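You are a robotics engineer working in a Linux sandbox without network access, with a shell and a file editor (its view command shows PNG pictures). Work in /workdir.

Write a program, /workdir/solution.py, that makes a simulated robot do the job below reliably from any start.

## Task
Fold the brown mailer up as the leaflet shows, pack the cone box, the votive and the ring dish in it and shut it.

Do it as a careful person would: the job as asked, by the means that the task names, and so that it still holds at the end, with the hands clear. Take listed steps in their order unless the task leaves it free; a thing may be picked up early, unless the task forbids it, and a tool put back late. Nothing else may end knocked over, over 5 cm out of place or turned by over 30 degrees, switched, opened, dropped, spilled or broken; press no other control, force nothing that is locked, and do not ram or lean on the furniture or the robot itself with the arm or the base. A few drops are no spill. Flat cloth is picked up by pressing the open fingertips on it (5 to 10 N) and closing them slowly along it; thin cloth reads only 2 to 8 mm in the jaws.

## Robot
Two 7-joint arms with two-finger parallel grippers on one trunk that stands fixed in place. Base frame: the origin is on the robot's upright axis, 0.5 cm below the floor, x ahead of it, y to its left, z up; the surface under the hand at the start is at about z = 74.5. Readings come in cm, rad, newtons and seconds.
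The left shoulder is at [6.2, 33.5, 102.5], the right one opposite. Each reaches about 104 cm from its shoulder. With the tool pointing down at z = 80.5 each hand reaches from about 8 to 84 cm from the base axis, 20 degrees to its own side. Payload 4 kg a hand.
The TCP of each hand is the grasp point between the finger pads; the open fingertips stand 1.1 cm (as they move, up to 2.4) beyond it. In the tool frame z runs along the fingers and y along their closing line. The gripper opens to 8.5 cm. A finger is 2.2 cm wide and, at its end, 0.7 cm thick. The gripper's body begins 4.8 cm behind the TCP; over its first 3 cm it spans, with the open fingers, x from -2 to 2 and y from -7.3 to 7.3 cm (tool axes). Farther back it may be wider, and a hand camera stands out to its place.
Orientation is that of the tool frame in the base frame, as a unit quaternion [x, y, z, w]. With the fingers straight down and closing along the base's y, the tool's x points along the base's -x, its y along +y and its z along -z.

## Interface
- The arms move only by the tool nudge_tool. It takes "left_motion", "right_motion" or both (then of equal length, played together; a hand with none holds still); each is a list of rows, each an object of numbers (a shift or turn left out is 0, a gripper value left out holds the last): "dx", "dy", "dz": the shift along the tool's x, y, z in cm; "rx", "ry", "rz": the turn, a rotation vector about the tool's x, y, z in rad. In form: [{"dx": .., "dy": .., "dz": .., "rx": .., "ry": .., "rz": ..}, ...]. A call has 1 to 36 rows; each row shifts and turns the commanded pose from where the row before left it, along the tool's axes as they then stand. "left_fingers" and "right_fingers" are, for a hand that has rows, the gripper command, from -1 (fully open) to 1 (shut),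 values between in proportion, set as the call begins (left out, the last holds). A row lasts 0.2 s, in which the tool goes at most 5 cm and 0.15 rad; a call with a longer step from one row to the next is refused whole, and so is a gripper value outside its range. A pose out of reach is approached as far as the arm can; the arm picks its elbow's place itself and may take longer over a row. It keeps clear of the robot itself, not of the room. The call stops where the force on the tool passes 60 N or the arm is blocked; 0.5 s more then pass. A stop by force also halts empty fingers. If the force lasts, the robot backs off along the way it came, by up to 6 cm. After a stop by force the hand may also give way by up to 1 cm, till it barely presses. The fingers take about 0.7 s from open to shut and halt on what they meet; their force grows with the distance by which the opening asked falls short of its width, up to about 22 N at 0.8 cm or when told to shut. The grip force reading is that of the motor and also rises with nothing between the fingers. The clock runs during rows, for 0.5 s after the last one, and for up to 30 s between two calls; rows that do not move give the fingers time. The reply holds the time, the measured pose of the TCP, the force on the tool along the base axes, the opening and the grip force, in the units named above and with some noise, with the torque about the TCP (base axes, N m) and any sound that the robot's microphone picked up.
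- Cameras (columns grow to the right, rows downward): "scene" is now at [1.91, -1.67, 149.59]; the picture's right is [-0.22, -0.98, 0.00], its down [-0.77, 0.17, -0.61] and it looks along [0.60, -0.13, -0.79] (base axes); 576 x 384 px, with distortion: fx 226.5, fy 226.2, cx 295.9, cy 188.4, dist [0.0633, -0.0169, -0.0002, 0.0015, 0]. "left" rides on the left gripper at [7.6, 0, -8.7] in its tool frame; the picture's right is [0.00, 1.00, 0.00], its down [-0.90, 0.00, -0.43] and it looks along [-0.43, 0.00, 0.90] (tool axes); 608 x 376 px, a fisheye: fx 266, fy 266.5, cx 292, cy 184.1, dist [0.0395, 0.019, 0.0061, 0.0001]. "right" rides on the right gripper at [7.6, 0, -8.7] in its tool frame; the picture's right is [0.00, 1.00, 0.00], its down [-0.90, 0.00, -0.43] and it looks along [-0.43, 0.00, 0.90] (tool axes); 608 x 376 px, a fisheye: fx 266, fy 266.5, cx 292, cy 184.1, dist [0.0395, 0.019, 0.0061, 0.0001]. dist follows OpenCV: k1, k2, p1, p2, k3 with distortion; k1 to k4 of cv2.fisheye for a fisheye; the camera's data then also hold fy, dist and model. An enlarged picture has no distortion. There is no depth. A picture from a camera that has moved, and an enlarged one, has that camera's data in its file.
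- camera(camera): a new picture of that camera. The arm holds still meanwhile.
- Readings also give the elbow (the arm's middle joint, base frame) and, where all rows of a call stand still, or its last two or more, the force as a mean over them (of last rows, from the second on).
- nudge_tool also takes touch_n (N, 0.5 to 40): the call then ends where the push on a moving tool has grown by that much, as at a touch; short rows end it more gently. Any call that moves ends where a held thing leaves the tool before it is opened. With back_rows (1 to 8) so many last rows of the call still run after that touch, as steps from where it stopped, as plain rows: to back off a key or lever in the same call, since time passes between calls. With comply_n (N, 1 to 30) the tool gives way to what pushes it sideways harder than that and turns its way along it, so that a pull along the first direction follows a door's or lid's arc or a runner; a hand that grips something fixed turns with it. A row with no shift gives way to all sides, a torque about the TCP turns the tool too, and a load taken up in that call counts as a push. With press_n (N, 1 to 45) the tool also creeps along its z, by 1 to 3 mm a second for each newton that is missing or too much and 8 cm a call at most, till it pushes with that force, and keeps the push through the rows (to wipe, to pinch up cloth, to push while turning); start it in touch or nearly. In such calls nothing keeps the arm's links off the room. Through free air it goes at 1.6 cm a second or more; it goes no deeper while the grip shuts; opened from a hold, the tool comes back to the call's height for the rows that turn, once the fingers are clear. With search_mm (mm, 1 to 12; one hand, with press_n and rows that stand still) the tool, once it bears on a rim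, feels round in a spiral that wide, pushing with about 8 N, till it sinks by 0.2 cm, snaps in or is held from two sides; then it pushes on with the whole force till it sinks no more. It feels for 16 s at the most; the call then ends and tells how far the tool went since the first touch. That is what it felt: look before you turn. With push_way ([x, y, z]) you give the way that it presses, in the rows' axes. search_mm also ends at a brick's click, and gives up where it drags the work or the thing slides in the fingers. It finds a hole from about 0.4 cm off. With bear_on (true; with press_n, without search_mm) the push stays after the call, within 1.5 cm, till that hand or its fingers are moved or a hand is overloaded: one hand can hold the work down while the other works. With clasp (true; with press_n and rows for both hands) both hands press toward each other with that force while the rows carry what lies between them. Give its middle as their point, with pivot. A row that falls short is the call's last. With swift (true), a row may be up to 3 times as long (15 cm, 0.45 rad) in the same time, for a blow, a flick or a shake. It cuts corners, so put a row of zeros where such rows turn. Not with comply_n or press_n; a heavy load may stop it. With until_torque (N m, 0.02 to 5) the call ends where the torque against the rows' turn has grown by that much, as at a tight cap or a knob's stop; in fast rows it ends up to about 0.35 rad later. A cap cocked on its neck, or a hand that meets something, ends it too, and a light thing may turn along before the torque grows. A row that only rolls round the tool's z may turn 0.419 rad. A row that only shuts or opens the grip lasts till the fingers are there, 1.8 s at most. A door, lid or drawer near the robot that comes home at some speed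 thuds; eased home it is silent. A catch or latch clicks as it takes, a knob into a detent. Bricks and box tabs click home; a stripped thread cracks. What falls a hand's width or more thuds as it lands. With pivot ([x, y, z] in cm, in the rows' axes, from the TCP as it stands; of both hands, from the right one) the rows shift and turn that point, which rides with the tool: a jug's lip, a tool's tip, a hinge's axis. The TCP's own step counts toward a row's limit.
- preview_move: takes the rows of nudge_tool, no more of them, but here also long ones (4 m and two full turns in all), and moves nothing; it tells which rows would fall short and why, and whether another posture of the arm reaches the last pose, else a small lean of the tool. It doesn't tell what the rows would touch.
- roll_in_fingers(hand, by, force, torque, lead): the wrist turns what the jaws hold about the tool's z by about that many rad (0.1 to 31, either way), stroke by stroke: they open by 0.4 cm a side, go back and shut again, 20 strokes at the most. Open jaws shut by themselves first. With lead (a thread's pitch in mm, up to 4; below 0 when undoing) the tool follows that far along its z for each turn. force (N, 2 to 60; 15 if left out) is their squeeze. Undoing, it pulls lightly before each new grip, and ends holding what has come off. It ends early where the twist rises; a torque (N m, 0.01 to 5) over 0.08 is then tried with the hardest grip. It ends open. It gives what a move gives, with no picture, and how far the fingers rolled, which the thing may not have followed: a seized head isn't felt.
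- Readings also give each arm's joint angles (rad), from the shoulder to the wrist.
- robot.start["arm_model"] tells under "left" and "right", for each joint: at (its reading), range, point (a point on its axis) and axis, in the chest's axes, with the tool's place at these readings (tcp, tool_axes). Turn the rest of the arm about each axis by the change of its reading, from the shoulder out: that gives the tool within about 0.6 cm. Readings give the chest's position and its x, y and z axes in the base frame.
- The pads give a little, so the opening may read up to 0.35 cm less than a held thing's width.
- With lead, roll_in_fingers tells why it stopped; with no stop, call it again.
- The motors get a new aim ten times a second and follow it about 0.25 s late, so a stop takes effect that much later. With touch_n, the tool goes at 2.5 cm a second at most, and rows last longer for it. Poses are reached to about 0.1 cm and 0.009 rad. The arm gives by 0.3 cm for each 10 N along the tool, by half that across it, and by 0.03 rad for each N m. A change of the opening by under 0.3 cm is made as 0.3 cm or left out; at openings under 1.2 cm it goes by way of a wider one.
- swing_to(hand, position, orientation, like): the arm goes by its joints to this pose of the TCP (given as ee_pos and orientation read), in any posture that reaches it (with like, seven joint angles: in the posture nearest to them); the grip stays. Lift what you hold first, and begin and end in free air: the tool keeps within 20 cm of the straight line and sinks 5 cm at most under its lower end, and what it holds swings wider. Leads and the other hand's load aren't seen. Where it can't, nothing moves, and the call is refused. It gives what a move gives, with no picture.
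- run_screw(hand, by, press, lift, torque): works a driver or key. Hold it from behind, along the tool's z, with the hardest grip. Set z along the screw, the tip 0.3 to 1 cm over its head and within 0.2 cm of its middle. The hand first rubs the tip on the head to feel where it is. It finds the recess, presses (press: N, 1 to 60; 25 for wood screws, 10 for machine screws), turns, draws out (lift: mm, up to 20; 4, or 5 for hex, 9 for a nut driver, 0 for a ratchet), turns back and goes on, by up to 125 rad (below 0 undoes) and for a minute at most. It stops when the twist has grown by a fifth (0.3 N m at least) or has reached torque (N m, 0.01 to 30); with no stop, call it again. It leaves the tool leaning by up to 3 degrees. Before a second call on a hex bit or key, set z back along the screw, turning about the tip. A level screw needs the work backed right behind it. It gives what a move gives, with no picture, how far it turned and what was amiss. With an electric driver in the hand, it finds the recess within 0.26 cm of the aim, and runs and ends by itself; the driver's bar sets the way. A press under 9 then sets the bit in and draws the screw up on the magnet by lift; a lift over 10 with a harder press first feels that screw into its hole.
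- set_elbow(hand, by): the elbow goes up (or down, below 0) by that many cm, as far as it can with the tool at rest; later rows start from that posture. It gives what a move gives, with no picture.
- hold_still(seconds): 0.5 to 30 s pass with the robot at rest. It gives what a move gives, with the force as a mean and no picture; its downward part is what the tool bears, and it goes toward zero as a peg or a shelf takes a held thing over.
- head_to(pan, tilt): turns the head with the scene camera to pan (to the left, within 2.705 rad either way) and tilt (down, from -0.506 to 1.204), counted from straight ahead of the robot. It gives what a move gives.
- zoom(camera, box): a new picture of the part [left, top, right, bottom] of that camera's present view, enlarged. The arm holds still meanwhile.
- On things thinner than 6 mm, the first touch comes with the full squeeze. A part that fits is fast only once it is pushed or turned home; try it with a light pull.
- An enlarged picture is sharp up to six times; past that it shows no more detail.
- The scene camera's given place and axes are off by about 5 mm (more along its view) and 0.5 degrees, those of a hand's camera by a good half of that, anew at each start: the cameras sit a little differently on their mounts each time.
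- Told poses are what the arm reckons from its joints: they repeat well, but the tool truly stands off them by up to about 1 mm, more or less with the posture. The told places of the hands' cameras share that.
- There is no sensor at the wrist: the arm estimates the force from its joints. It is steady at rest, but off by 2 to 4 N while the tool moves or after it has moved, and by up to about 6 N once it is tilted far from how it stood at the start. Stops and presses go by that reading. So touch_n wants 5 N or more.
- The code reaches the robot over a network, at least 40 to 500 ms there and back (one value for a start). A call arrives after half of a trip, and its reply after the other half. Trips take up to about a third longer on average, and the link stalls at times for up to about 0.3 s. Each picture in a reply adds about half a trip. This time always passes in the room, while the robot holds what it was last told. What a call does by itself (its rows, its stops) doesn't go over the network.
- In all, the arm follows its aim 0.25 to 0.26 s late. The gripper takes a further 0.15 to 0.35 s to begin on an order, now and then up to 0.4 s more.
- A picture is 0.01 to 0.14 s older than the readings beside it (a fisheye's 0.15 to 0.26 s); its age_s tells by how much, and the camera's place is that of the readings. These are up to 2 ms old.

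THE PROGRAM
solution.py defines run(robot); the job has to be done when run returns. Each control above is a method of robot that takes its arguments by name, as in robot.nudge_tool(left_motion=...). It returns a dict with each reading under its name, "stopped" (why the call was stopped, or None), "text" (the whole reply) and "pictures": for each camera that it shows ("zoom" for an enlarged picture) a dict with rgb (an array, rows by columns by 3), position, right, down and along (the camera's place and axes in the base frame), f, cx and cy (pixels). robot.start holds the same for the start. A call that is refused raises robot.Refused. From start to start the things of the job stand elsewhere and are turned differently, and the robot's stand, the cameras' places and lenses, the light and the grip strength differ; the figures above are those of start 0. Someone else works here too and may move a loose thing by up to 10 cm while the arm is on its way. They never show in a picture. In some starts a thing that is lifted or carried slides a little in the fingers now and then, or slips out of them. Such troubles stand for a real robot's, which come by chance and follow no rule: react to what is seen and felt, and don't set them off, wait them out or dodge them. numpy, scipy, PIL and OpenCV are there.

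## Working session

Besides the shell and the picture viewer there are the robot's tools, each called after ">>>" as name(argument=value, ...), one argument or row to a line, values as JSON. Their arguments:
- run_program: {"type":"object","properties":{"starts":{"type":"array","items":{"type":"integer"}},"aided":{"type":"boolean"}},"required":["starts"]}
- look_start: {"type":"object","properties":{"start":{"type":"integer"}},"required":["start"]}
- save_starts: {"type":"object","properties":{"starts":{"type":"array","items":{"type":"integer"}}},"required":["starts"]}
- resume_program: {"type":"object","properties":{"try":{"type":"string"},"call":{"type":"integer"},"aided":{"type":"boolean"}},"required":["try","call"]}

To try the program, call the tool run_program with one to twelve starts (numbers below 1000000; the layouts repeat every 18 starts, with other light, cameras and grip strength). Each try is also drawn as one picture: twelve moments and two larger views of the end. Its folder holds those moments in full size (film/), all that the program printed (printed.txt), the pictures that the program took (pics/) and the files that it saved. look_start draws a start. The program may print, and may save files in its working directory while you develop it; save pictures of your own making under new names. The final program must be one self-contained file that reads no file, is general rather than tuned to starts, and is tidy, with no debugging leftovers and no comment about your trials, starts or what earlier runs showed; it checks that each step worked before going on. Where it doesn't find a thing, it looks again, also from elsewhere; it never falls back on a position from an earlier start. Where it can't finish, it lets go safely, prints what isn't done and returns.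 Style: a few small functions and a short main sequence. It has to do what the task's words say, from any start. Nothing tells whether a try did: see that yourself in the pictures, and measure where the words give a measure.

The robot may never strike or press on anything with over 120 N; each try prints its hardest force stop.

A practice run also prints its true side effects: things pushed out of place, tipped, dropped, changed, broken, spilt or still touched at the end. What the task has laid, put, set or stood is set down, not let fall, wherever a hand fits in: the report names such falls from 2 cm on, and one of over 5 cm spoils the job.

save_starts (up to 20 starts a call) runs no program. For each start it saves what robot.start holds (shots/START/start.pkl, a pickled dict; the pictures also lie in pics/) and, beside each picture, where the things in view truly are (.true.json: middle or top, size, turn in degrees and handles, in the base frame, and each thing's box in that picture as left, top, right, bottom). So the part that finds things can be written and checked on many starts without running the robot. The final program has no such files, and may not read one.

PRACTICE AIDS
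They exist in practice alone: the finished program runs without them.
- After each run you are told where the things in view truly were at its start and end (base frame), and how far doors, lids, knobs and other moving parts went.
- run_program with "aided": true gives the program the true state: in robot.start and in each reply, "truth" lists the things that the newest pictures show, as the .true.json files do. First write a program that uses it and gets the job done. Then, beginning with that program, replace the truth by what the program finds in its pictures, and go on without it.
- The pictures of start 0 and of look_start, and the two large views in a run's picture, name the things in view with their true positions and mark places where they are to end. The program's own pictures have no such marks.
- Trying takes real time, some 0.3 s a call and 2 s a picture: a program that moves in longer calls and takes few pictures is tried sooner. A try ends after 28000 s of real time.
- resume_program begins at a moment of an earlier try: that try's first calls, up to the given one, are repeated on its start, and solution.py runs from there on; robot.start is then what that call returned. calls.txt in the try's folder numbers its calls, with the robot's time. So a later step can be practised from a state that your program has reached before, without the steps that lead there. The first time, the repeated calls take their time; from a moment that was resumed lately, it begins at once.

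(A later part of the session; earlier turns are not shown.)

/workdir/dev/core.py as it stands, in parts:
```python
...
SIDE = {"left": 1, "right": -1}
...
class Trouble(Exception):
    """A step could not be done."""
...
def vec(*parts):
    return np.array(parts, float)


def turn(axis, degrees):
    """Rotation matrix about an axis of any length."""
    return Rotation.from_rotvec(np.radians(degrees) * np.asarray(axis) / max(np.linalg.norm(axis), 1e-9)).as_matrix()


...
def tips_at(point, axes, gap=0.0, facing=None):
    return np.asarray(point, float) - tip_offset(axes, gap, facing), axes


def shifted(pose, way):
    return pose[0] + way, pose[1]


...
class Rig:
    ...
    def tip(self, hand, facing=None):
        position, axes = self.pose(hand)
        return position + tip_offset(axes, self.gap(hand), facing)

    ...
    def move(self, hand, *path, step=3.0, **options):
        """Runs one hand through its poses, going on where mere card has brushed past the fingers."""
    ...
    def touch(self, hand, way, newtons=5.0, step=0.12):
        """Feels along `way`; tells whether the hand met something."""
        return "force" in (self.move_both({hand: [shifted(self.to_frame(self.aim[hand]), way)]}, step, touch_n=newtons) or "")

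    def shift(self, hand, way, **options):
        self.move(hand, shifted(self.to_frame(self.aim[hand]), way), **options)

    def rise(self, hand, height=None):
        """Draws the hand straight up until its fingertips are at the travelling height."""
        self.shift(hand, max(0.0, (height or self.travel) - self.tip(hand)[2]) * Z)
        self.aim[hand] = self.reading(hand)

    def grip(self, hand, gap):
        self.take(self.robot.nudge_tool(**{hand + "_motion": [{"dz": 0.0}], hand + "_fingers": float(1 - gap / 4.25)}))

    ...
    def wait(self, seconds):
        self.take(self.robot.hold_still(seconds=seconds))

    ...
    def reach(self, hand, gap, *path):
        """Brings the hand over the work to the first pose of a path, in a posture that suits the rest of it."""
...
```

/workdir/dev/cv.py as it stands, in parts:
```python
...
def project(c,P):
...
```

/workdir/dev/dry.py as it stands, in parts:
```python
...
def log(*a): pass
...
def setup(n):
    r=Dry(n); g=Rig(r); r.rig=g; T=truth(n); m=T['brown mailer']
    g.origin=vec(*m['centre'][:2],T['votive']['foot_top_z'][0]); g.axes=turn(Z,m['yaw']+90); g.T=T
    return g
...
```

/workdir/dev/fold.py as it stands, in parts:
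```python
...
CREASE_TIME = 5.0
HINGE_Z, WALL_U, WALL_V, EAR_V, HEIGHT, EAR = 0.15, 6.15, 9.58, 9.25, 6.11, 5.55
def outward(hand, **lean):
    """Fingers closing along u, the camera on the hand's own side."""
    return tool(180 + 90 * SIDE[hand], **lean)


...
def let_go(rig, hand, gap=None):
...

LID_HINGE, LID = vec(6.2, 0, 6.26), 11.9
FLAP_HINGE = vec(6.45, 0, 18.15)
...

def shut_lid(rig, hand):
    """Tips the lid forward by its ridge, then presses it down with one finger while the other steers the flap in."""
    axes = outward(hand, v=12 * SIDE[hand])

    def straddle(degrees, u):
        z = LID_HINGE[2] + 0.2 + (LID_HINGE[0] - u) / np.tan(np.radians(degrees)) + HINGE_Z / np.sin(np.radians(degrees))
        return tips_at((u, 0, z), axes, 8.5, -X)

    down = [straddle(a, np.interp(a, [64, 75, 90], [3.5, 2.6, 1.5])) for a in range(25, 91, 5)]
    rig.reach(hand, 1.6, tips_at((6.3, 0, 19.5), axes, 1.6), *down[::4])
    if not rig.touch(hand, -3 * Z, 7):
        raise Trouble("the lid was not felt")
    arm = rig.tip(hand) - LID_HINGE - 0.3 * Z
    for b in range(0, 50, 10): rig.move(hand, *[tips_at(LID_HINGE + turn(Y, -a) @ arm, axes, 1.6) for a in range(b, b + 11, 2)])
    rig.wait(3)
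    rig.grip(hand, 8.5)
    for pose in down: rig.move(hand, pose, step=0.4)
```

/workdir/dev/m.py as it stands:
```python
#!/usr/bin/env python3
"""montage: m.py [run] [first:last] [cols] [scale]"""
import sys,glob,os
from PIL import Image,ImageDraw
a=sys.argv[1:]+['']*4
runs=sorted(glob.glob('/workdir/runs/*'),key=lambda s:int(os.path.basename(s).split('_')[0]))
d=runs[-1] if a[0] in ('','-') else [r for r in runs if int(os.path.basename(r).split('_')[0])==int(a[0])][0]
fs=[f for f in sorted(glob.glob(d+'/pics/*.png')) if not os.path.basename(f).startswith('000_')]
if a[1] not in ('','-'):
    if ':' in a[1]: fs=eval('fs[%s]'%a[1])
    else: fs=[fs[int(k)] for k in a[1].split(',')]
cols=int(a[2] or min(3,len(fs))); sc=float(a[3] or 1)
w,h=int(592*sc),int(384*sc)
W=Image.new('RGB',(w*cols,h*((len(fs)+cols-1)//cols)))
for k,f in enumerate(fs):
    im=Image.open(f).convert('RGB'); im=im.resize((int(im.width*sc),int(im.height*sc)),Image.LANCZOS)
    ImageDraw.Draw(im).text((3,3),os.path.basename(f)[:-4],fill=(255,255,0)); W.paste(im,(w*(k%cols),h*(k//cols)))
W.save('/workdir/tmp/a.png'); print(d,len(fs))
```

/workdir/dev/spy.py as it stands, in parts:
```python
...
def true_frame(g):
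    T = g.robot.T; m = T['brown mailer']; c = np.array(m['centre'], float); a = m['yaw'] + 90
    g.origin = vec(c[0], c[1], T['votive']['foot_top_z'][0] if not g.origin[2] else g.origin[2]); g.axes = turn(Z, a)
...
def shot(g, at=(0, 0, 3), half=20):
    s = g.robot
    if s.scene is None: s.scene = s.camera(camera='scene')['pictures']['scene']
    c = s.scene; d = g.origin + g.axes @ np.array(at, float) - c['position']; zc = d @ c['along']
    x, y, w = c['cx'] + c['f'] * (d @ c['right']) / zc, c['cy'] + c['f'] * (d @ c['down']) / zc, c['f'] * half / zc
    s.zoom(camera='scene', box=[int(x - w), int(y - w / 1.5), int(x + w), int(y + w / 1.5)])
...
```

```bash
cd /workdir; python3 - <<'EOF'
s=open('dev/fold.py').read()
a=s.index('def shut_lid')
s=s[:a]+'''def shut_lid(rig, hand):
    """Tips the lid forward by its ridge, then presses it down with one finger while the other steers the flap in."""
    axes = outward(hand, v=8 * SIDE[hand])

    def straddle(degrees):
        a = np.radians(degrees)
        ahead = max(10.7, LID * np.sin(a) + 0.2) - 7
        return tips_at(LID_HINGE + (-ahead, 0, 0.15 + (ahead * np.cos(a) + HINGE_Z) / np.sin(a)), axes, 7, -X)

    down = [straddle(a) for a in range(26, 91, 4)]
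    rig.reach(hand, 1.6, tips_at((6.3, 0, 19.5), axes, 1.6), *down[::4])
    if not rig.touch(hand, -3 * Z, 7):
        raise Trouble("the lid was not felt")
    arm = rig.tip(hand) - LID_HINGE - 0.3 * Z
    rig.move(hand, *[tips_at(LID_HINGE + turn(Y, -a) @ arm, axes, 1.6) for a in range(0, 51, 2)])
    rig.wait(3)
    rig.grip(hand, 7)
    for pose in down: rig.move(hand, pose, step=0.4)
'''
s=s.replace("6.26), 11.9","6.26), 12.1")
open('dev/fold.py','w').write(s)
EOF
cat > dev/t4.py <<'EOF'
def trial(g):
    g.wait(0.5); true_frame(g); g.travel=21.5; g.wall=(Y,-51)
    let_go(g,'left',3)
    g.move('left',tips_at((0,22,22),outward('left',v=22)))
    shut_lid(g,'right')
    shot(g,(0,0,5))
    for k in range(3): g.shift('right',-0.2*Z)
    g.wait(5)
    g.shift('right',1*Z,step=0.2)
    g.rise('right')
    g.wait(3)
    shot(g,(0,0,5))
EOF
dev/b t4 310
```

```text
(no output)
```

>>> resume_program(
  try="060_start0",
  call=310,
  aided=true,
)

```text
start 0: the program ran to its end; ended at 833 s after 42 calls; force stops 0; side effects: none; picture: runs/062_start0/film.png
truly, at the start (base frame, cm): brown mailer middle [46.7, -16.1, 74.7], turned -86.0 degrees; cone box middle [60.7, -36.4, 75.5], turned -120.0 degrees; brown mailer inside top [47.1, -16.1, 74.8], turned -86.0 degrees; votive middle [53.0, 10.9, 75.6], turned -176.0 degrees; ring dish middle [70.8, -34.3, 75.4], turned 152.0 degrees; drain pin middle [47.6, 18.8, 77.3], turned -89.0 degrees; drain pin middle [42.8, 18.7, 77.3], turned -89.0 degrees; brown mailer left inner wall middle [45.2, 3.2, 74.7], turned to 0.0 degrees (shut 90.0, open 0.0); drain pin middle [52.4, 18.9, 77.3], turned -89.0 degrees; brown mailer left wall top middle [45.5, -0.1, 74.7], turned to 0.0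 degrees (shut 90.0, open 0.0); pin block middle [47.6, 18.8, 75.6], turned -89.0 degrees; brown mailer left outer wall middle [45.7, -3.5, 74.7], turned to 0.0 degrees (shut 90.0, open 0.0); brown mailer left back ear middle [54.8, -3.5, 74.7], turned to 0.0 degrees (shut 90.0, open 0.0); brown mailer left front ear middle [36.7, -4.8, 74.7], turned to -0.0 degrees (shut 90.0, open 0.0); brown mailer right inner wall middle [48.1, -35.4, 74.7], turned to 0.0 degrees (shut 90.0, open 0.0); planter core middle [45.4, 26.2, 76.7], turned 91.0 degrees
truly, at the end (base frame, cm): brown mailer middle [47.5, -16.7, 74.7], turned -88.0 degrees; cone box middle [60.7, -36.4, 75.5], turned -120.0 degrees; brown mailer inside top [47.9, -16.7, 74.8], turned -88.0 degrees; votive middle [53.0, 10.9, 75.6], turned -176.0 degrees; ring dish middle [70.8, -34.3, 75.4], turned 152.0 degrees; brown mailer tuck flap middle [43.9, -16.8, 87.3], turned to 103.3 degrees (shut 90.0, open 0.0); brown mailer lid middle [49.5, -16.6, 85.2], turned to 41.5 degrees (shut 90.0, open 0.0); brown mailer right lid wing middle [48.1, -25.0, 83.7], turned to 91.9 degrees (shut 90.0, open 0.0); brown mailer left lid wing middle [47.4, -8.4, 83.7], turned to 95.0 degrees (shut 90.0, open 0.0); brown mailer right wall top middle [47.9, -25.9, 80.7], turned to 93.4 degrees (shut 90.0, open 0.0); brown mailer left wall top middle [47.1, -7.4, 80.8], turned to 78.4 degrees (shut 90.0, open 0.0); brown mailer front wall middle [41.3, -16.9, 77.7], turned to 89.5 degrees (shut 90.0, open 0.0); brown mailer back wall middle [53.6, -16.4, 77.7], turned to 91.2 degrees (shut 90.0, open 0.0); brown mailer left inner wall middle [47.1, -7.8, 77.9], turned to 100.8 degrees (shut 90.0, open 0.0); brown mailer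 right inner wall middle [47.9, -25.6, 77.7], turned to 85.9 degrees (shut 90.0, open 0.0); brown mailer right outer wall middle [47.9, -26.3, 77.7], turned to 89.6 degrees (shut 90.0, open 0.0)
truly, parts that move: brown mailer left inner wall turns from 90 (shut) to 0 (open) degrees: 0 at the start, 0 to 100.8 on the way, 100.8 at the end; brown mailer left wall top turns from 90 (shut) to 0 (open) degrees: 0 at the start, 0 to 78.4 on the way, 78.4 at the end; brown mailer left outer wall turns from 90 (shut) to 0 (open) degrees: 0 at the start, 0 to 89.7 on the way, 89.7 at the end; brown mailer left back ear turns from 90 (shut) to 0 (open) degrees: 0 at the start, 0 to 0 on the way, 0 at the end; brown mailer left front ear turns from 90 (shut) to 0 (open) degrees: -0 at the start, -0 to 89.6 on the way, 89.6 at the end; brown mailer right inner wall turns from 90 (shut) to 0 (open) degrees: 0 at the start, 0 to 85.9 on the way, 85.9 at the end; brown mailer front wall turns from 90 (shut) to 0 (open) degrees: 89.5 at the start, 89.5 to 89.5 on the way, 89.5 at the end; brown mailer right lid wing turns from 90 (shut) to 0 (open) degrees: 92 at the start, 91.9 to 92 on the way, 91.9 at the end
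```

```bash
cd /workdir; dev/l | tail -n +11; dev/m.py - 1:
```

```text
319 shut_lid  r[6.3,0.0,19.5]w1.59 F[-0,0,0]
320 shut_lid T r[6.4,-0.1,17.6]w1.59 F[-0,-0,2] l=0 tf=124 M=0.2,0.0,0.2y0t0
321 shut_lid  r[-2.3,0.0,13.5]w1.67 F[-1,-1,3] bw=91 l=45 tf=114 M=0.0,0.0,0.2y0t0
322 shut_lid W l[0.0,21.9,22.2]w3.00 F[1,1,-0] r[-2.3,0.0,13.5]w1.67 F[-1,-1,4]
323 shut_lid G r[-2.2,-0.2,14.2]w7.07 F[1,-1,0] l=29 tf=103
324 shut_lid  r[-1.1,0.0,14.3]w7.07 F[-1,1,0] l=24
325 shut_lid  r[-1.0,0.0,13.1]w7.07 F[1,-0,2] l=25
326 shut_lid  r[-1.0,0.0,12.1]w7.07 F[0,1,3] l=29
327 shut_lid  r[-1.1,0.1,11.4]w7.07 F[1,-1,0] l=30 tf=105 M=-0.5,0.0,0.2y0t0
328 shut_lid  r[-0.9,0.1,10.9]w7.16 F[-0,-0,3] tf=107
329 shut_lid  r[-0.9,0.1,10.5]w7.24 F[-1,1,7] l=32 rwt=93 tf=109
330 shut_lid  r[-0.7,0.1,10.1]w7.24 F[0,-1,7] l=33 tf=113
331 shut_lid  r[-0.7,0.1,9.7]w7.24 F[1,-1,8] l=36 tf=116
332 shut_lid  r[-0.8,0.1,9.3]w7.24 F[2,-1,9] l=40 tf=118
333 shut_lid  r[-1.0,0.1,9.1]w7.24 F[1,-2,7] l=43 tf=119
334 shut_lid  r[-1.3,0.1,8.8]w7.21 F[2,-1,7] l=49
335 shut_lid  r[-1.6,0.1,8.5]w7.21 F[2,-0,7] l=54 tf=118 M=-0.8,0.0,0.2y0t0
336 shut_lid  r[-1.9,0.1,8.4]w7.13 F[1,-1,3] l=57
   ! stopped in row 1 (right hand): the held thing left the tool; the commanded pose is now the measured one
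337 shut_lid  r[-2.1,0.1,8.2]w7.21 F[-0,1,6] l=60
338 shut_lid  r[-2.1,0.1,8.0]w7.24 F[1,1,8] l=64 tf=117
339 shut_lid  r[-2.3,0.1,7.8]w7.32 F[2,0,11] l=65 tf=116
340 shut_lid  r[-2.2,0.1,7.7]w7.48 F[1,-1,13] l=66
341 shut_lid  r[-2.2,0.1,7.6]w7.67 F[1,1,17] l=67 tf=115
344 trial  r[-2.2,0.1,7.5]w7.72 F[0,1,18] lfe=90 l=68
345 trial  r[-2.2,0.1,7.4]w7.67 F[-3,1,22] l=69
346 trial  r[-2.2,0.1,7.4]w7.75 F[-3,0,23]
347 trial W l[0.0,21.9,22.2]w3.00 F[0,0,-0] r[-2.2,0.1,7.4]w7.75 F[-3,0,23]
348 trial  r[-2.3,0.1,7.7]w7.45 F[0,1,12] l=67
349 trial  r[-2.7,0.0,13.8]w6.99 F[0,-1,0] l=42 tf=103 M=-1.5,-0.2,0.2y-1t0
   ! stopped in row 3 (right hand): the held thing left the tool; the commanded pose is now the measured one
350 trial  r[-2.6,0.0,20.8]w6.99 F[-1,1,1]
351 trial W l[0.0,21.9,22.2]w3.00 F[-1,0,-0] r[-2.6,0.0,20.8]w6.99 F[-1,1,1]
/workdir/runs/062_start0 2
```

```bash
cd /workdir; python3 - <<'EOF'
s=open('dev/fold.py').read()
a=s.index('def shut_lid')
s=s[:a]+'''def shut_lid(rig, hand):
    """Tips the lid forward by its ridge, then presses it down with one finger while the other steers the flap in."""
    axes = outward(hand, v=8 * SIDE[hand])

    def straddle(degrees, gap):
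        return tips_at(LID_HINGE + turn(Y, -degrees) @ vec(HINGE_Z, 0, 5.5), axes, gap, -X)

    rig.reach(hand, 1.6, tips_at((6.3, 0, 19.5), axes, 1.6), straddle(30, 7), straddle(90, 8.5))
    if not rig.touch(hand, -3 * Z, 7):
        raise Trouble("the lid was not felt")
    arm = rig.tip(hand) - LID_HINGE - 0.3 * Z
    rig.move(hand, *[tips_at(LID_HINGE + turn(Y, -a) @ arm, axes, 1.6) for a in range(0, 61, 2)])
    rig.wait(CREASE_TIME)
    rig.grip(hand, 7)
    rig.move(hand, shifted(straddle(32, 7), 2 * Z))
    for degrees, gap in ((32, 7), (40, 7), (50, 6.5), (60, 6.5), (66, 6.5), (72, 6.5), (75, 7.2), (78, 7.9), (81, 8.5), (90, 8.5)):
        rig.move(hand, straddle(degrees, gap), step=0.4)
        rig.grip(hand, gap)
'''
open('dev/fold.py','w').write(s)
EOF
dev/b t4 310
```

```text
(no output)
```

>>> resume_program(
  try="060_start0",
  call=310,
  aided=true,
)

```text
start 0: the program ran to its end; ended at 782 s after 10 calls; force stops 0; side effects: mailer lid is still touched; mailer flap is still touched; picture: runs/063_start0/film.png
truly, at the start (base frame, cm): brown mailer middle [46.7, -16.1, 74.7], turned -86.0 degrees; cone box middle [60.7, -36.4, 75.5], turned -120.0 degrees; brown mailer inside top [47.1, -16.1, 74.8], turned -86.0 degrees; votive middle [53.0, 10.9, 75.6], turned -176.0 degrees; ring dish middle [70.8, -34.3, 75.4], turned 152.0 degrees; drain pin middle [47.6, 18.8, 77.3], turned -89.0 degrees; drain pin middle [42.8, 18.7, 77.3], turned -89.0 degrees; brown mailer left inner wall middle [45.2, 3.2, 74.7], turned to 0.0 degrees (shut 90.0, open 0.0); drain pin middle [52.4, 18.9, 77.3], turned -89.0 degrees; brown mailer left wall top middle [45.5, -0.1, 74.7], turned to 0.0 degrees (shut 90.0, open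 0.0); pin block middle [47.6, 18.8, 75.6], turned -89.0 degrees; brown mailer left outer wall middle [45.7, -3.5, 74.7], turned to 0.0 degrees (shut 90.0, open 0.0); brown mailer left back ear middle [54.8, -3.5, 74.7], turned to 0.0 degrees (shut 90.0, open 0.0); brown mailer left front ear middle [36.7, -4.8, 74.7], turned to -0.0 degrees (shut 90.0, open 0.0); brown mailer right inner wall middle [48.1, -35.4, 74.7], turned to 0.0 degrees (shut 90.0, open 0.0); planter core middle [45.4, 26.2, 76.7], turned 91.0 degrees
truly, at the end (base frame, cm): brown mailer middle [49.0, -16.5, 74.8], turned -87.0 degrees; cone box middle [60.7, -36.4, 75.5], turned -120.0 degrees; brown mailer inside top [49.4, -16.5, 75.0], turned -87.0 degrees; votive middle [53.0, 10.9, 75.6], turned -176.0 degrees; ring dish middle [70.8, -34.3, 75.4], turned 152.0 degrees; brown mailer tuck flap middle [54.1, -16.3, 90.8], turned to 138.1 degrees (shut 90.0, open 0.0); brown mailer lid middle [55.7, -16.2, 86.7], turned to -0.2 degrees (shut 90.0, open 0.0); brown mailer right lid wing middle [53.9, -24.7, 87.0], turned to 92.0 degrees (shut 90.0, open 0.0); brown mailer left lid wing middle [53.1, -8.1, 87.0], turned to 95.1 degrees (shut 90.0, open 0.0); brown mailer back wall middle [55.3, -16.2, 77.7], turned to 89.3 degrees (shut 90.0, open 0.0); brown mailer right wall top middle [49.7, -25.8, 80.9], turned to 93.5 degrees (shut 90.0, open 0.0); brown mailer left wall top middle [48.8, -7.3, 81.0], turned to 78.4 degrees (shut 90.0, open 0.0); brown mailer right inner wall middle [49.6, -25.4, 77.9], turned to 85.9 degrees (shut 90.0, open 0.0); brown mailer left inner wall middle [48.7, -7.6, 78.1], turned to 100.8 degrees (shut 90.0, open 0.0); brown mailer right outer wall middle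 [49.6, -26.1, 77.9], turned to 89.6 degrees (shut 90.0, open 0.0); brown mailer left outer wall middle [48.6, -6.9, 77.9], turned to 89.7 degrees (shut 90.0, open 0.0)
truly, parts that move: brown mailer left inner wall turns from 90 (shut) to 0 (open) degrees: 0 at the start, 0 to 100.8 on the way, 100.8 at the end; brown mailer left wall top turns from 90 (shut) to 0 (open) degrees: 0 at the start, 0 to 78.4 on the way, 78.4 at the end; brown mailer left outer wall turns from 90 (shut) to 0 (open) degrees: 0 at the start, 0 to 89.7 on the way, 89.7 at the end; brown mailer left back ear turns from 90 (shut) to 0 (open) degrees: 0 at the start, 0 to 0 on the way, 0 at the end; brown mailer left front ear turns from 90 (shut) to 0 (open) degrees: -0 at the start, -0 to -0 on the way, -0 at the end; brown mailer right inner wall turns from 90 (shut) to 0 (open) degrees: 0 at the start, 0 to 85.9 on the way, 85.9 at the end; brown mailer front wall turns from 90 (shut) to 0 (open) degrees: 89.5 at the start, 89.5 to 89.5 on the way, 89.5 at the end; brown mailer right lid wing turns from 90 (shut) to 0 (open) degrees: 92 at the start, 92 to 92 on the way, 92 at the end
```

```bash
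cd /workdir; dev/l | tail -n +12; dev/m.py - 1:
```

```text
320 shut_lid T r[6.3,-0.1,16.8]w1.65 F[1,-1,5] l=0 tf=138 M=0.0,0.0,0.2y0t2
Traceback (most recent call last):
  File "solution.py", line 551, in run
    try: trial(g)
         ~~~~~^^^
  File "solution.py", line 557, in trial
    shut_lid(g,'right')
    ~~~~~~~~^^^^^^^^^^^
  File "solution.py", line 493, in shut_lid
    raise Trouble("the lid was not felt")
<run_path>.Trouble: the lid was not felt
Traceback (most recent call last):
  File "/workdir/dev/m.py", line 14, in <module>
    W=Image.new('RGB',(w*cols,h*((len(fs)+cols-1)//cols)))
                                 ~~~~~~~~~~~~~~~~^^~~~~
ZeroDivisionError: integer division or modulo by zero
```

```bash
cd /workdir; python3 - <<'EOF'
s=open('dev/fold.py').read()
a=s.index('    rig.reach(hand, 1.6, tips_at((6.3, 0, 19.5)'); b=s.index('    rig.wait(CREASE_TIME)\n    rig.grip(hand, 7)')
s=s[:a]+'''    ridge = [tips_at(LID_HINGE + turn(Y, -a) @ vec(0.1, 0, 11.2), axes, 1.6) for a in range(0, 61, 2)]
    rig.reach(hand, 1.6, shifted(ridge[0], 2 * Z), straddle(30, 7), straddle(90, 8.5))
    rig.move(hand, *ridge, step=0.5)
'''+s[b:]
open('dev/fold.py','w').write(s)
EOF
dev/b t4 310
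```

```text
(no output)
```

>>> resume_program(
  try="060_start0",
  call=310,
  aided=true,
)

```text
start 0: the program ran to its end; ended at 833 s after 43 calls; force stops 0; side effects: none; picture: runs/064_start0/film.png
truly, at the start (base frame, cm): brown mailer middle [46.7, -16.1, 74.7], turned -86.0 degrees; cone box middle [60.7, -36.4, 75.5], turned -120.0 degrees; brown mailer inside top [47.1, -16.1, 74.8], turned -86.0 degrees; votive middle [53.0, 10.9, 75.6], turned -176.0 degrees; ring dish middle [70.8, -34.3, 75.4], turned 152.0 degrees; drain pin middle [47.6, 18.8, 77.3], turned -89.0 degrees; drain pin middle [42.8, 18.7, 77.3], turned -89.0 degrees; brown mailer left inner wall middle [45.2, 3.2, 74.7], turned to 0.0 degrees (shut 90.0, open 0.0); drain pin middle [52.4, 18.9, 77.3], turned -89.0 degrees; brown mailer left wall top middle [45.5, -0.1, 74.7], turned to 0.0 degrees (shut 90.0, open 0.0); pin block middle [47.6, 18.8, 75.6], turned -89.0 degrees; brown mailer left outer wall middle [45.7, -3.5, 74.7], turned to 0.0 degrees (shut 90.0, open 0.0); brown mailer left back ear middle [54.8, -3.5, 74.7], turned to 0.0 degrees (shut 90.0, open 0.0); brown mailer left front ear middle [36.7, -4.8, 74.7], turned to -0.0 degrees (shut 90.0, open 0.0); brown mailer right inner wall middle [48.1, -35.4, 74.7], turned to 0.0 degrees (shut 90.0, open 0.0); planter core middle [45.4, 26.2, 76.7], turned 91.0 degrees
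truly, at the end (base frame, cm): brown mailer middle [48.3, -16.6, 74.7], turned -87.0 degrees; cone box middle [60.7, -36.4, 75.5], turned -120.0 degrees; votive middle [53.0, 10.9, 75.6], turned -176.0 degrees; ring dish middle [70.8, -34.3, 75.4], turned 152.0 degrees; brown mailer tuck flap middle [43.2, -16.8, 84.5], turned to 103.1 degrees (shut 90.0, open 0.0); brown mailer lid middle [49.2, -16.6, 83.9], turned to 57.0 degrees (shut 90.0, open 0.0); brown mailer right lid wing middle [48.3, -25.0, 82.1], turned to 91.9 degrees (shut 90.0, open 0.0); brown mailer left lid wing middle [47.5, -8.4, 82.1], turned to 95.0 degrees (shut 90.0, open 0.0); brown mailer right wall top middle [48.7, -25.9, 80.7], turned to 93.4 degrees (shut 90.0, open 0.0); brown mailer left wall top middle [47.8, -7.3, 80.8], turned to 78.4 degrees (shut 90.0, open 0.0); brown mailer front wall middle [42.1, -16.9, 77.7], turned to 89.4 degrees (shut 90.0, open 0.0); brown mailer back wall middle [54.3, -16.3, 77.7], turned to 91.2 degrees (shut 90.0, open 0.0); brown mailer left inner wall middle [47.8, -7.7, 77.9], turned to 100.8 degrees (shut 90.0, open 0.0); brown mailer right inner wall middle [48.7, -25.5, 77.7], turned to 85.9 degrees (shut 90.0, open 0.0); brown mailer left front ear middle [44.4, -7.5, 77.6], turned to 89.6 degrees (shut 90.0, open 0.0); brown mailer right outer wall middle [48.7, -26.2, 77.7], turned to 89.6 degrees (shut 90.0, open 0.0)
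truly, parts that move: brown mailer left inner wall turns from 90 (shut) to 0 (open) degrees: 0 at the start, 0 to 100.8 on the way, 100.8 at the end; brown mailer left wall top turns from 90 (shut) to 0 (open) degrees: 0 at the start, 0 to 78.4 on the way, 78.4 at the end; brown mailer left outer wall turns from 90 (shut) to 0 (open) degrees: 0 at the start, 0 to 89.7 on the way, 89.7 at the end; brown mailer left back ear turns from 90 (shut) to 0 (open) degrees: 0 at the start, 0 to 0 on the way, 0 at the end; brown mailer left front ear turns from 90 (shut) to 0 (open) degrees: -0 at the start, -0 to 89.6 on the way, 89.6 at the end; brown mailer right inner wall turns from 90 (shut) to 0 (open) degrees: 0 at the start, 0 to 85.9 on the way, 85.9 at the end; brown mailer front wall turns from 90 (shut) to 0 (open) degrees: 89.5 at the start, 89.4 to 89.5 on the way, 89.4 at the end; brown mailer right lid wing turns from 90 (shut) to 0 (open) degrees: 92 at the start, 91.9 to 92 on the way, 91.9 at the end
```

```bash
cd /workdir; dev/l | tail -n +12; dev/m.py - 1:
```

```text
320 shut_lid  r[-3.5,0.1,12.0]w1.67 F[-1,2,4] bw=91 l=56 tf=112
321 shut_lid W l[-0.1,22.0,22.1]w3.00 F[-1,-1,-0] r[-3.5,0.1,12.0]w1.67 F[-2,2,4]
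322 shut_lid G r[-3.4,-0.1,12.7]w7.07 F[0,-0,3] l=41 tf=103
323 shut_lid  r[-0.1,0.0,13.0]w7.07 F[0,1,3] l=32 tf=105
324 shut_lid  r[-0.1,0.0,11.0]w7.07 F[-1,-0,0] l=37 tf=116 M=0.2,0.0,0.2y0t0
325 shut_lid G r[-0.1,0.0,11.0]w7.07 F[-1,-0,0]
326 shut_lid  r[-0.7,-0.1,10.8]w7.99 F[-1,-0,1] l=32 tf=104 M=0.0,0.0,0.2y0t0
327 shut_lid G r[-0.6,0.0,10.7]w7.16 F[1,-1,3] l=31 rwt=93 tf=109 M=-0.5,0.0,0.2y0t0
328 shut_lid  r[-1.0,0.0,10.2]w7.21 F[1,1,5] l=36 tf=111
329 shut_lid G r[-1.1,0.0,9.9]w6.45 F[0,-2,4] l=41 tf=120
   ! stopped in row 1 (right hand): the held thing left the tool; the commanded pose is now the measured one
330 shut_lid  r[-1.6,0.0,9.4]w6.48 F[0,-1,5] l=49 tf=118
331 shut_lid G r[-1.6,0.0,9.4]w6.48 F[0,-1,5]
332 shut_lid  r[-1.9,0.0,9.0]w6.48 F[-1,-0,4] l=55
333 shut_lid G r[-1.9,0.0,8.9]w6.48 F[0,-1,5] l=56
334 shut_lid  r[-2.0,0.0,8.4]w6.56 F[-2,0,7] l=62 tf=119
335 shut_lid G r[-2.0,0.0,8.4]w6.56 F[-2,1,7]
336 shut_lid  r[-2.4,0.0,8.1]w6.59 F[1,-1,9] l=66 tf=115
337 shut_lid G r[-2.4,0.0,8.5]w7.29 F[-0,-1,3] l=61 tf=105
338 shut_lid  r[-2.9,0.0,7.5]w7.32 F[0,-0,5] l=74 tf=103
339 shut_lid G r[-3.0,0.0,7.7]w7.97 F[1,-0,4] l=72
340 shut_lid  r[-3.2,0.0,7.2]w7.99 F[1,-1,5] l=78
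341 shut_lid G r[-3.4,0.0,7.4]w8.56 F[1,-0,4] l=75
342 shut_lid  r[-3.4,0.0,6.6]w8.61 F[-0,1,6] l=85
343 shut_lid G r[-3.4,0.0,6.6]w8.61 F[-0,1,6]
346 trial  r[-3.4,0.0,6.4]w8.61 F[0,-1,5] lfe=90 l=87 tf=102
347 trial  r[-3.3,0.0,6.3]w8.64 F[-0,0,6] l=88
348 trial  r[-3.2,0.0,6.2]w8.64 F[-1,1,7]
349 trial W l[-0.1,22.0,22.1]w3.00 F[-0,-1,-1] r[-3.4,0.0,6.1]w8.61 F[-2,-1,5] fw=89 l=92
350 trial  r[-3.4,-0.1,6.9]w8.53 F[-1,0,2] l=82
351 trial  r[-3.7,-0.1,21.4]w8.48 F[1,-1,-1] l=57 tf=103
352 trial W l[-0.1,22.0,22.1]w3.00 F[-0,-1,-1] r[-3.6,-0.1,21.4]w8.48 F[1,-1,-0]
/workdir/runs/064_start0 2
```

```bash
cd /workdir
cat > dev/t5.py <<'EOF'
def trial(g):
    g.wait(0.5); true_frame(g); g.travel=21.5; g.wall=(Y,-51)
    for k in range(6): g.shift('right',-0.3*Z)
    shot(g,(0,0,5))
    g.wait(20)
    g.shift('right',3*Z,step=0.2)
    g.rise('right')
    g.wait(3)
EOF
dev/b t5 349
```

```text
(no output)
```

>>> resume_program(
  try="064_start0",
  call=349,
  aided=true,
)

```text
start 0: the program ran to its end; ended at 863 s after 13 calls; force stops 0; side effects: none; picture: runs/065_start0/film.png
truly, at the start (base frame, cm): brown mailer middle [46.7, -16.1, 74.7], turned -86.0 degrees; cone box middle [60.7, -36.4, 75.5], turned -120.0 degrees; brown mailer inside top [47.1, -16.1, 74.8], turned -86.0 degrees; votive middle [53.0, 10.9, 75.6], turned -176.0 degrees; ring dish middle [70.8, -34.3, 75.4], turned 152.0 degrees; drain pin middle [47.6, 18.8, 77.3], turned -89.0 degrees; drain pin middle [42.8, 18.7, 77.3], turned -89.0 degrees; brown mailer left inner wall middle [45.2, 3.2, 74.7], turned to 0.0 degrees (shut 90.0, open 0.0); drain pin middle [52.4, 18.9, 77.3], turned -89.0 degrees; brown mailer left wall top middle [45.5, -0.1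, 74.7], turned to 0.0 degrees (shut 90.0, open 0.0); pin block middle [47.6, 18.8, 75.6], turned -89.0 degrees; brown mailer left outer wall middle [45.7, -3.5, 74.7], turned to 0.0 degrees (shut 90.0, open 0.0); brown mailer left back ear middle [54.8, -3.5, 74.7], turned to 0.0 degrees (shut 90.0, open 0.0); brown mailer left front ear middle [36.7, -4.8, 74.7], turned to -0.0 degrees (shut 90.0, open 0.0); brown mailer right inner wall middle [48.1, -35.4, 74.7], turned to 0.0 degrees (shut 90.0, open 0.0); planter core middle [45.4, 26.2, 76.7], turned 91.0 degrees
truly, at the end (base frame, cm): brown mailer middle [48.3, -16.5, 74.7], turned -87.0 degrees; cone box middle [60.7, -36.4, 75.5], turned -120.0 degrees; votive middle [53.0, 10.9, 75.6], turned -176.0 degrees; ring dish middle [70.8, -34.3, 75.4], turned 152.0 degrees; brown mailer lid middle [48.4, -16.5, 80.5], turned to 91.0 degrees (shut 90.0, open 0.0); brown mailer right wall top middle [48.8, -25.7, 80.7], turned to 93.4 degrees (shut 90.0, open 0.0); brown mailer left wall top middle [47.9, -7.2, 80.8], turned to 78.4 degrees (shut 90.0, open 0.0); brown mailer tuck flap middle [43.1, -16.7, 77.7], turned to 102.5 degrees (shut 90.0, open 0.0); brown mailer front wall middle [42.2, -16.8, 77.7], turned to 89.6 degrees (shut 90.0, open 0.0); brown mailer right lid wing middle [48.7, -24.9, 78.3], turned to 91.9 degrees (shut 90.0, open 0.0); brown mailer left lid wing middle [47.9, -8.2, 78.3], turned to 95.0 degrees (shut 90.0, open 0.0); brown mailer back wall middle [54.4, -16.2, 77.7], turned to 91.2 degrees (shut 90.0, open 0.0); brown mailer left inner wall middle [47.9, -7.6, 77.9], turned to 100.8 degrees (shut 90.0, open 0.0); brown mailer right inner wall middle [48.8, -25.4, 77.7],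 turned to 85.9 degrees (shut 90.0, open 0.0); brown mailer left front ear middle [44.5, -7.4, 77.6], turned to 89.6 degrees (shut 90.0, open 0.0); brown mailer right outer wall middle [48.8, -26.1, 77.7], turned to 89.6 degrees (shut 90.0, open 0.0)
truly, parts that move: brown mailer left inner wall turns from 90 (shut) to 0 (open) degrees: 0 at the start, 0 to 100.8 on the way, 100.8 at the end; brown mailer left wall top turns from 90 (shut) to 0 (open) degrees: 0 at the start, 0 to 78.4 on the way, 78.4 at the end; brown mailer left outer wall turns from 90 (shut) to 0 (open) degrees: 0 at the start, 0 to 89.7 on the way, 89.7 at the end; brown mailer left back ear turns from 90 (shut) to 0 (open) degrees: 0 at the start, 0 to 0 on the way, 0 at the end; brown mailer left front ear turns from 90 (shut) to 0 (open) degrees: -0 at the start, -0 to 89.6 on the way, 89.6 at the end; brown mailer right inner wall turns from 90 (shut) to 0 (open) degrees: 0 at the start, 0 to 85.9 on the way, 85.9 at the end; brown mailer front wall turns from 90 (shut) to 0 (open) degrees: 89.5 at the start, 89.4 to 89.6 on the way, 89.6 at the end; brown mailer right lid wing turns from 90 (shut) to 0 (open) degrees: 92 at the start, 91.9 to 92 on the way, 91.9 at the end
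```

```bash
cd /workdir; dev/l; dev/m.py - 1:
```

```text
/workdir/runs/065_start0
350 trial W l[0.5,22.0,22.1]w3.00 F[-0,-1,-1] r[-2.8,-0.1,6.1]w8.61 F[-2,-1,5] bw=91 fw=89 liw=101 llw=95 lwt=78 l=92 riw=86 rlw=92 row=90 rwt=93 tf=102 M=0.0,0.0,0.2y0t0
351 trial  r[-2.6,0.0,6.0]w8.67 F[2,-2,8]
352 trial  r[-2.5,0.0,5.9]w8.64 F[3,-2,13] fw=90
353 trial  r[-2.4,0.0,5.8]w8.64 F[3,-1,16]
354 trial  r[-2.2,0.0,5.7]w8.61 F[2,-1,19]
355 trial  r[-2.2,0.0,5.7]w8.61 F[0,-2,24]
356 trial  r[-2.2,0.0,5.7]w8.61 F[-2,-3,30]
359 trial W l[0.4,22.0,22.1]w3.00 F[0,-1,-1] r[-2.2,0.0,5.7]w8.61 F[-2,-3,30] lfe=90 low=90
360 trial  r[-2.8,0.0,7.1]w8.48 F[-0,1,-0] l=91
361 trial  r[-2.9,0.0,21.5]w8.48 F[0,0,-0]
362 trial W l[0.5,22.0,22.1]w3.00 F[-0,-1,-1] r[-2.9,0.0,21.5]w8.48 F[0,0,-0]
/workdir/runs/065_start0 1
```

```bash
cd /workdir; ls runs/065_start0 runs/065_start0/film; cat runs/065_start0/printed.txt | head; python3 -c "
from PIL import Image
im=Image.open('runs/065_start0/film.png'); print(im.size); w,h=im.size; im.crop((0,int(h*0.58),w,h)).save('tmp/a.png')"
```

```text
runs/065_start0:
calls.txt
film
film.png
joints.txt
log.txt
pics
printed.txt
solution.py

runs/065_start0/film:
00_756s.png
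01_756s.png
02_796s.png
03_796s.png
04_796s.png
05_796s.png
06_833s.png
07_833s.png
08_833s.png
09_833s.png
10_863s.png
11_863s.png
(1280, 1000)
```

View /workdir/tmp/a.png

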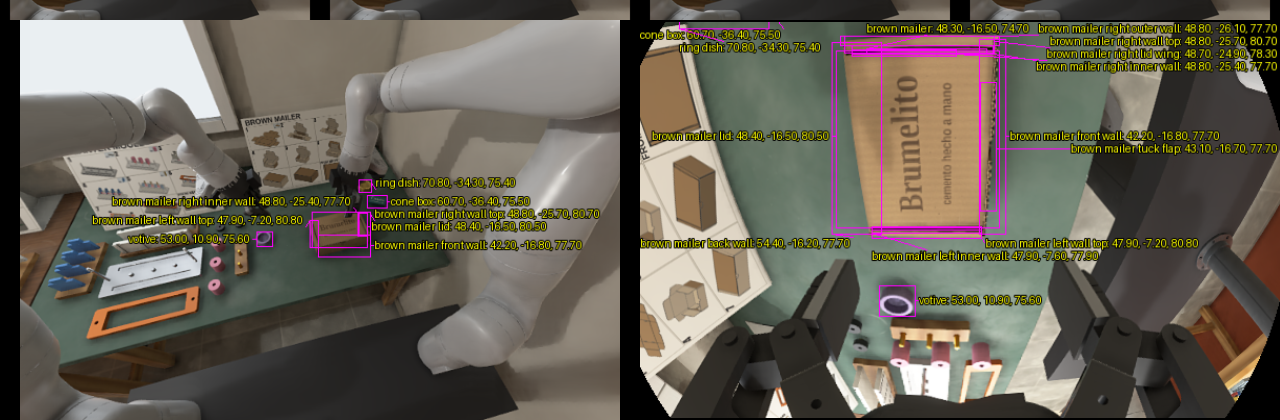

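```bash
cd /workdir; cat > dev/t5.py <<'EOF'
def trial(g):
    g.wait(0.5); true_frame(g); g.travel=21.5; g.wall=(Y,-51)
    p=g.pose('right')
    for d,t in ((0.3,25),(0.8,1),(1.3,1),(1.8,1),(1.8,6)):
        g.move('right',shifted(p,-d*Z),step=0.2)
        g.wait(t)
        g.move('right',shifted(p,1.0*Z),step=0.2)
        g.wait(1)
    g.rise('right')
    g.wait(30)
EOF
dev/b t5 349
```

```text
(no output)
```

>>> resume_program(
  try="064_start0",
  call=349,
  aided=true,
)

```text
start 0: the program ran to its end; ended at 934 s after 23 calls; force stops 0; side effects: none; picture: runs/066_start0/film.png
truly, at the start (base frame, cm): brown mailer middle [46.7, -16.1, 74.7], turned -86.0 degrees; cone box middle [60.7, -36.4, 75.5], turned -120.0 degrees; brown mailer inside top [47.1, -16.1, 74.8], turned -86.0 degrees; votive middle [53.0, 10.9, 75.6], turned -176.0 degrees; ring dish middle [70.8, -34.3, 75.4], turned 152.0 degrees; drain pin middle [47.6, 18.8, 77.3], turned -89.0 degrees; drain pin middle [42.8, 18.7, 77.3], turned -89.0 degrees; brown mailer left inner wall middle [45.2, 3.2, 74.7], turned to 0.0 degrees (shut 90.0, open 0.0); drain pin middle [52.4, 18.9, 77.3], turned -89.0 degrees; brown mailer left wall top middle [45.5, -0.1, 74.7], turned to 0.0 degrees (shut 90.0, open 0.0); pin block middle [47.6, 18.8, 75.6], turned -89.0 degrees; brown mailer left outer wall middle [45.7, -3.5, 74.7], turned to 0.0 degrees (shut 90.0, open 0.0); brown mailer left back ear middle [54.8, -3.5, 74.7], turned to 0.0 degrees (shut 90.0, open 0.0); brown mailer left front ear middle [36.7, -4.8, 74.7], turned to -0.0 degrees (shut 90.0, open 0.0); brown mailer right inner wall middle [48.1, -35.4, 74.7], turned to 0.0 degrees (shut 90.0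, open 0.0); planter core middle [45.4, 26.2, 76.7], turned 91.0 degrees
truly, at the end (base frame, cm): brown mailer middle [48.4, -16.5, 74.7], turned -87.0 degrees; cone box middle [60.7, -36.4, 75.5], turned -120.0 degrees; votive middle [53.0, 10.9, 75.6], turned -176.0 degrees; ring dish middle [70.8, -34.3, 75.4], turned 152.0 degrees; brown mailer lid middle [48.4, -16.5, 80.5], turned to 91.0 degrees (shut 90.0, open 0.0); brown mailer right wall top middle [48.8, -25.7, 80.7], turned to 93.4 degrees (shut 90.0, open 0.0); brown mailer left wall top middle [47.9, -7.2, 80.8], turned to 78.3 degrees (shut 90.0, open 0.0); brown mailer tuck flap middle [43.1, -16.7, 77.7], turned to 102.4 degrees (shut 90.0, open 0.0); brown mailer front wall middle [42.2, -16.8, 77.7], turned to 89.6 degrees (shut 90.0, open 0.0); brown mailer right lid wing middle [48.8, -24.8, 78.3], turned to 91.9 degrees (shut 90.0, open 0.0); brown mailer left lid wing middle [48.0, -8.2, 78.3], turned to 95.0 degrees (shut 90.0, open 0.0); brown mailer back wall middle [54.5, -16.2, 77.7], turned to 91.3 degrees (shut 90.0, open 0.0); brown mailer right inner wall middle [48.8, -25.3, 77.7], turned to 85.9 degrees (shut 90.0, open 0.0); brown mailer left inner wall middle [48.0, -7.6, 77.9], turned to 100.9 degrees (shut 90.0, open 0.0); brown mailer right outer wall middle [48.9, -26.0, 77.7], turned to 89.6 degrees (shut 90.0, open 0.0); brown mailer left outer wall middle [47.9, -6.9, 77.7], turned to 89.7 degrees (shut 90.0, open 0.0)
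truly, parts that move: brown mailer left inner wall turns from 90 (shut) to 0 (open) degrees: 0 at the start, 0 to 100.9 on the way, 100.9 at the end; brown mailer left wall top turns from 90 (shut) to 0 (open) degrees: 0 at the start, 0 to 78.4 on the way, 78.3 at the end; brown mailer left outer wall turns from 90 (shut) to 0 (open) degrees: 0 at the start, 0 to 89.7 on the way, 89.7 at the end; brown mailer left back ear turns from 90 (shut) to 0 (open) degrees: 0 at the start, 0 to 0 on the way, 0 at the end; brown mailer left front ear turns from 90 (shut) to 0 (open) degrees: -0 at the start, -0 to -0 on the way, -0 at the end; brown mailer right inner wall turns from 90 (shut) to 0 (open) degrees: 0 at the start, 0 to 85.9 on the way, 85.9 at the end; brown mailer lid turns from 90 (shut) to 0 (open) degrees: 91.5 at the start, 82.1 to 91.5 on the way, 91 at the end; brown mailer tuck flap turns from 90 (shut) to 0 (open) degrees: 102.5 at the start, 102.4 to 102.5 on the way, 102.4 at the end
```

```bash
cd /workdir; dev/l | sed 's/l\[0.[0-9],2[12].*w3.00 F[^ ]*//'
```

```text
/workdir/runs/066_start0
350 trial W  r[-2.8,-0.1,6.1]w8.61 F[-2,-1,5] bw=91 fw=89 liw=101 llw=95 lwt=78 l=92 rfe=90 riw=86 rlw=92 row=90 rwt=93 tf=102 M=0.0,0.0,0.2y0t0
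351 trial  r[-2.6,0.0,6.0]w8.64 F[2,-2,8]
352 trial W  r[-2.6,0.0,6.0]w8.67 F[2,-2,8] fw=90
353 trial  r[-2.8,0.0,6.9]w8.53 F[-0,-1,1] l=82
354 trial W  r[-2.8,0.0,6.9]w8.53 F[-0,-1,1]
355 trial  r[-2.4,0.0,5.8]w8.64 F[1,0,15] l=92
356 trial W  r[-2.4,0.0,5.8]w8.64 F[1,0,15]
357 trial  r[-2.8,-0.1,6.8]w8.48 F[-0,-0,1] l=89
358 trial W  r[-2.8,-0.1,6.8]w8.48 F[-0,-0,1]
359 trial  r[-2.1,0.0,5.7]w8.61 F[2,-2,22] l=92
360 trial W  r[-2.1,0.0,5.7]w8.61 F[2,-2,22]
361 trial  r[-2.9,-0.1,6.8]w8.48 F[0,-0,-1] l=91
362 trial W  r[-2.9,0.0,6.8]w8.48 F[0,-0,-1]
363 trial  r[-2.1,0.0,5.7]w8.64 F[-1,-4,32] l=92
364 trial W  r[-2.1,0.0,5.7]w8.64 F[-1,-4,32]
365 trial  r[-2.9,0.0,6.8]w8.48 F[-1,-2,-2] l=91
366 trial W  r[-2.9,0.0,6.8]w8.48 F[-1,-2,-2]
367 trial  r[-2.1,0.0,5.7]w8.64 F[-1,-1,30] l=92
368 trial W  r[-2.1,0.0,5.7]w8.64 F[-1,-1,30]
369 trial  r[-2.9,0.0,6.8]w8.48 F[-1,-1,-1] l=91
370 trial W  r[-2.9,0.0,6.8]w8.48 F[-1,-1,-1]
371 trial  r[-2.8,-0.1,21.6]w8.48 F[2,-1,1]
372 trial W  r[-2.8,-0.1,21.6]w8.48 F[2,-1,1]
```

```bash
cd /workdir
cat > tmp/c1.py <<'EOF'
exec(open('/workdir/dev/dry.py').read())
sys.path.insert(0,'/workdir/dev'); from cv import project
from PIL import Image
ims=[]
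for n in range(18):
    g=setup(n); c=g.robot.start['pictures']['scene']; im=c['rgb']
    p=project(c,g.origin+g.axes@vec(12,0,0)).astype(int)
    ims.append(cv2.resize(cv2.getRectSubPix(im,(260,150),(float(p[0]-15),float(p[1]))),None,fx=1.5,fy=1.5))
    def at(P):
        x,y=project(c,P).round().astype(int); r=im[y-1:y+2,x-1:x+2].reshape(-1,3).mean(0); l=np.log(r+4); return f"{r.mean():4.0f} {l[0]-l[1]:5.2f} {l[2]-l[1]:5.2f}|"
    print(n,'card',at(g.origin),'table',at(g.origin+g.axes@vec(14.5,15.5,0)),'cone',at(vec(*g.T['cone box']['centre'])-0.5*Z),'vot',at(vec(*g.T['votive']['centre'])),'dish',at(vec(*g.T['ring dish']['centre'])))
ims+=[ims[0]*0]*2
Image.fromarray(np.vstack([np.hstack(ims[k:k+4]) for k in range(0,20,4)])).save('/workdir/tmp/a.png')
EOF
python3 tmp/c1.py
```

```text
0 card   99  0.21 -0.33| table   68 -0.14 -0.17| cone   54 -0.34 -0.07| vot   90  0.12  0.19| dish   73  0.25 -0.74|
1 card   95  0.17 -0.32| table   56 -0.19 -0.17| cone   69 -0.37 -0.06| vot   66  0.13  0.23| dish   64  0.22 -0.64|
2 card   92  0.25 -0.35| table   61 -0.10 -0.19| cone   71 -0.26 -0.09| vot   15  0.26 -0.16| dish   69  0.27 -0.69|
3 card  114  0.19 -0.30| table   79 -0.14 -0.14| cone   46 -0.53 -0.03| vot  117  0.11  0.15| dish   91  0.21 -0.63|
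4 card  119  0.23 -0.35| table   21  0.14 -0.24| cone   87 -0.32 -0.11| vot  100  0.12 -0.14| dish  102  0.25 -0.68|
5 card  103  0.23 -0.32| table   46 -0.02 -0.18| cone   49 -0.43 -0.03| vot   22  0.13 -0.10| dish   85  0.22 -0.58|
6 card  104  0.15 -0.27| table   71 -0.19 -0.12| cone   86 -0.32 -0.02| vot   57  0.13  0.27| dish   58  0.21 -0.80|
7 card  100  0.13 -0.23| table   66 -0.21 -0.09| cone   72 -0.44  0.04| vot   14  0.08  0.02| dish   87  0.14 -0.55|
8 card  126  0.18 -0.29| table   81 -0.17 -0.15| cone   82 -0.40 -0.02| vot  116  0.11  0.18| dish  130  0.10 -0.18|
9 card  119  0.18 -0.29| table   76 -0.14 -0.13| cone  105 -0.27 -0.03| vot   24  0.11  0.01| dish   85  0.22 -0.67|
10 card  121  0.16 -0.28| table   88 -0.17 -0.12| cone   78 -0.40 -0.02| vot   80  0.09  0.23| dish   62  0.22 -0.73|
11 card  105  0.14 -0.24| table   72 -0.23 -0.10| cone   58 -0.41  0.01| vot   71  0.06  0.26| dish   87  0.15 -0.60|
12 card   94  0.16 -0.24| table   65 -0.20 -0.10| cone   86 -0.26 -0.01| vot   52  0.07  0.13| dish   78  0.18 -0.62|
13 card  105  0.20 -0.27| table   66 -0.15 -0.14| cone   73 -0.40 -0.01| vot  111  0.14  0.19| dish   69  0.24 -0.76|
14 card  115  0.18 -0.32| table   70 -0.15 -0.18| cone   93 -0.23 -0.08| vot  105  0.04 -0.10| dish   66  0.24 -0.76|
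15 card  100  0.19 -0.28| table   72 -0.18 -0.12| cone  143  0.04 -0.01| vot   60  0.10  0.18| dish  193  0.01  0.00|
16 card   94  0.20 -0.29| table   66 -0.18 -0.15| cone   52 -0.57  0.00| vot   57  0.13  0.27| dish   77  0.22 -0.65|
17 card   96  0.16 -0.27| table   60 -0.19 -0.12| cone   61 -0.44  0.01| vot   85  0.05 -0.05| dish   82  0.17 -0.56|
```

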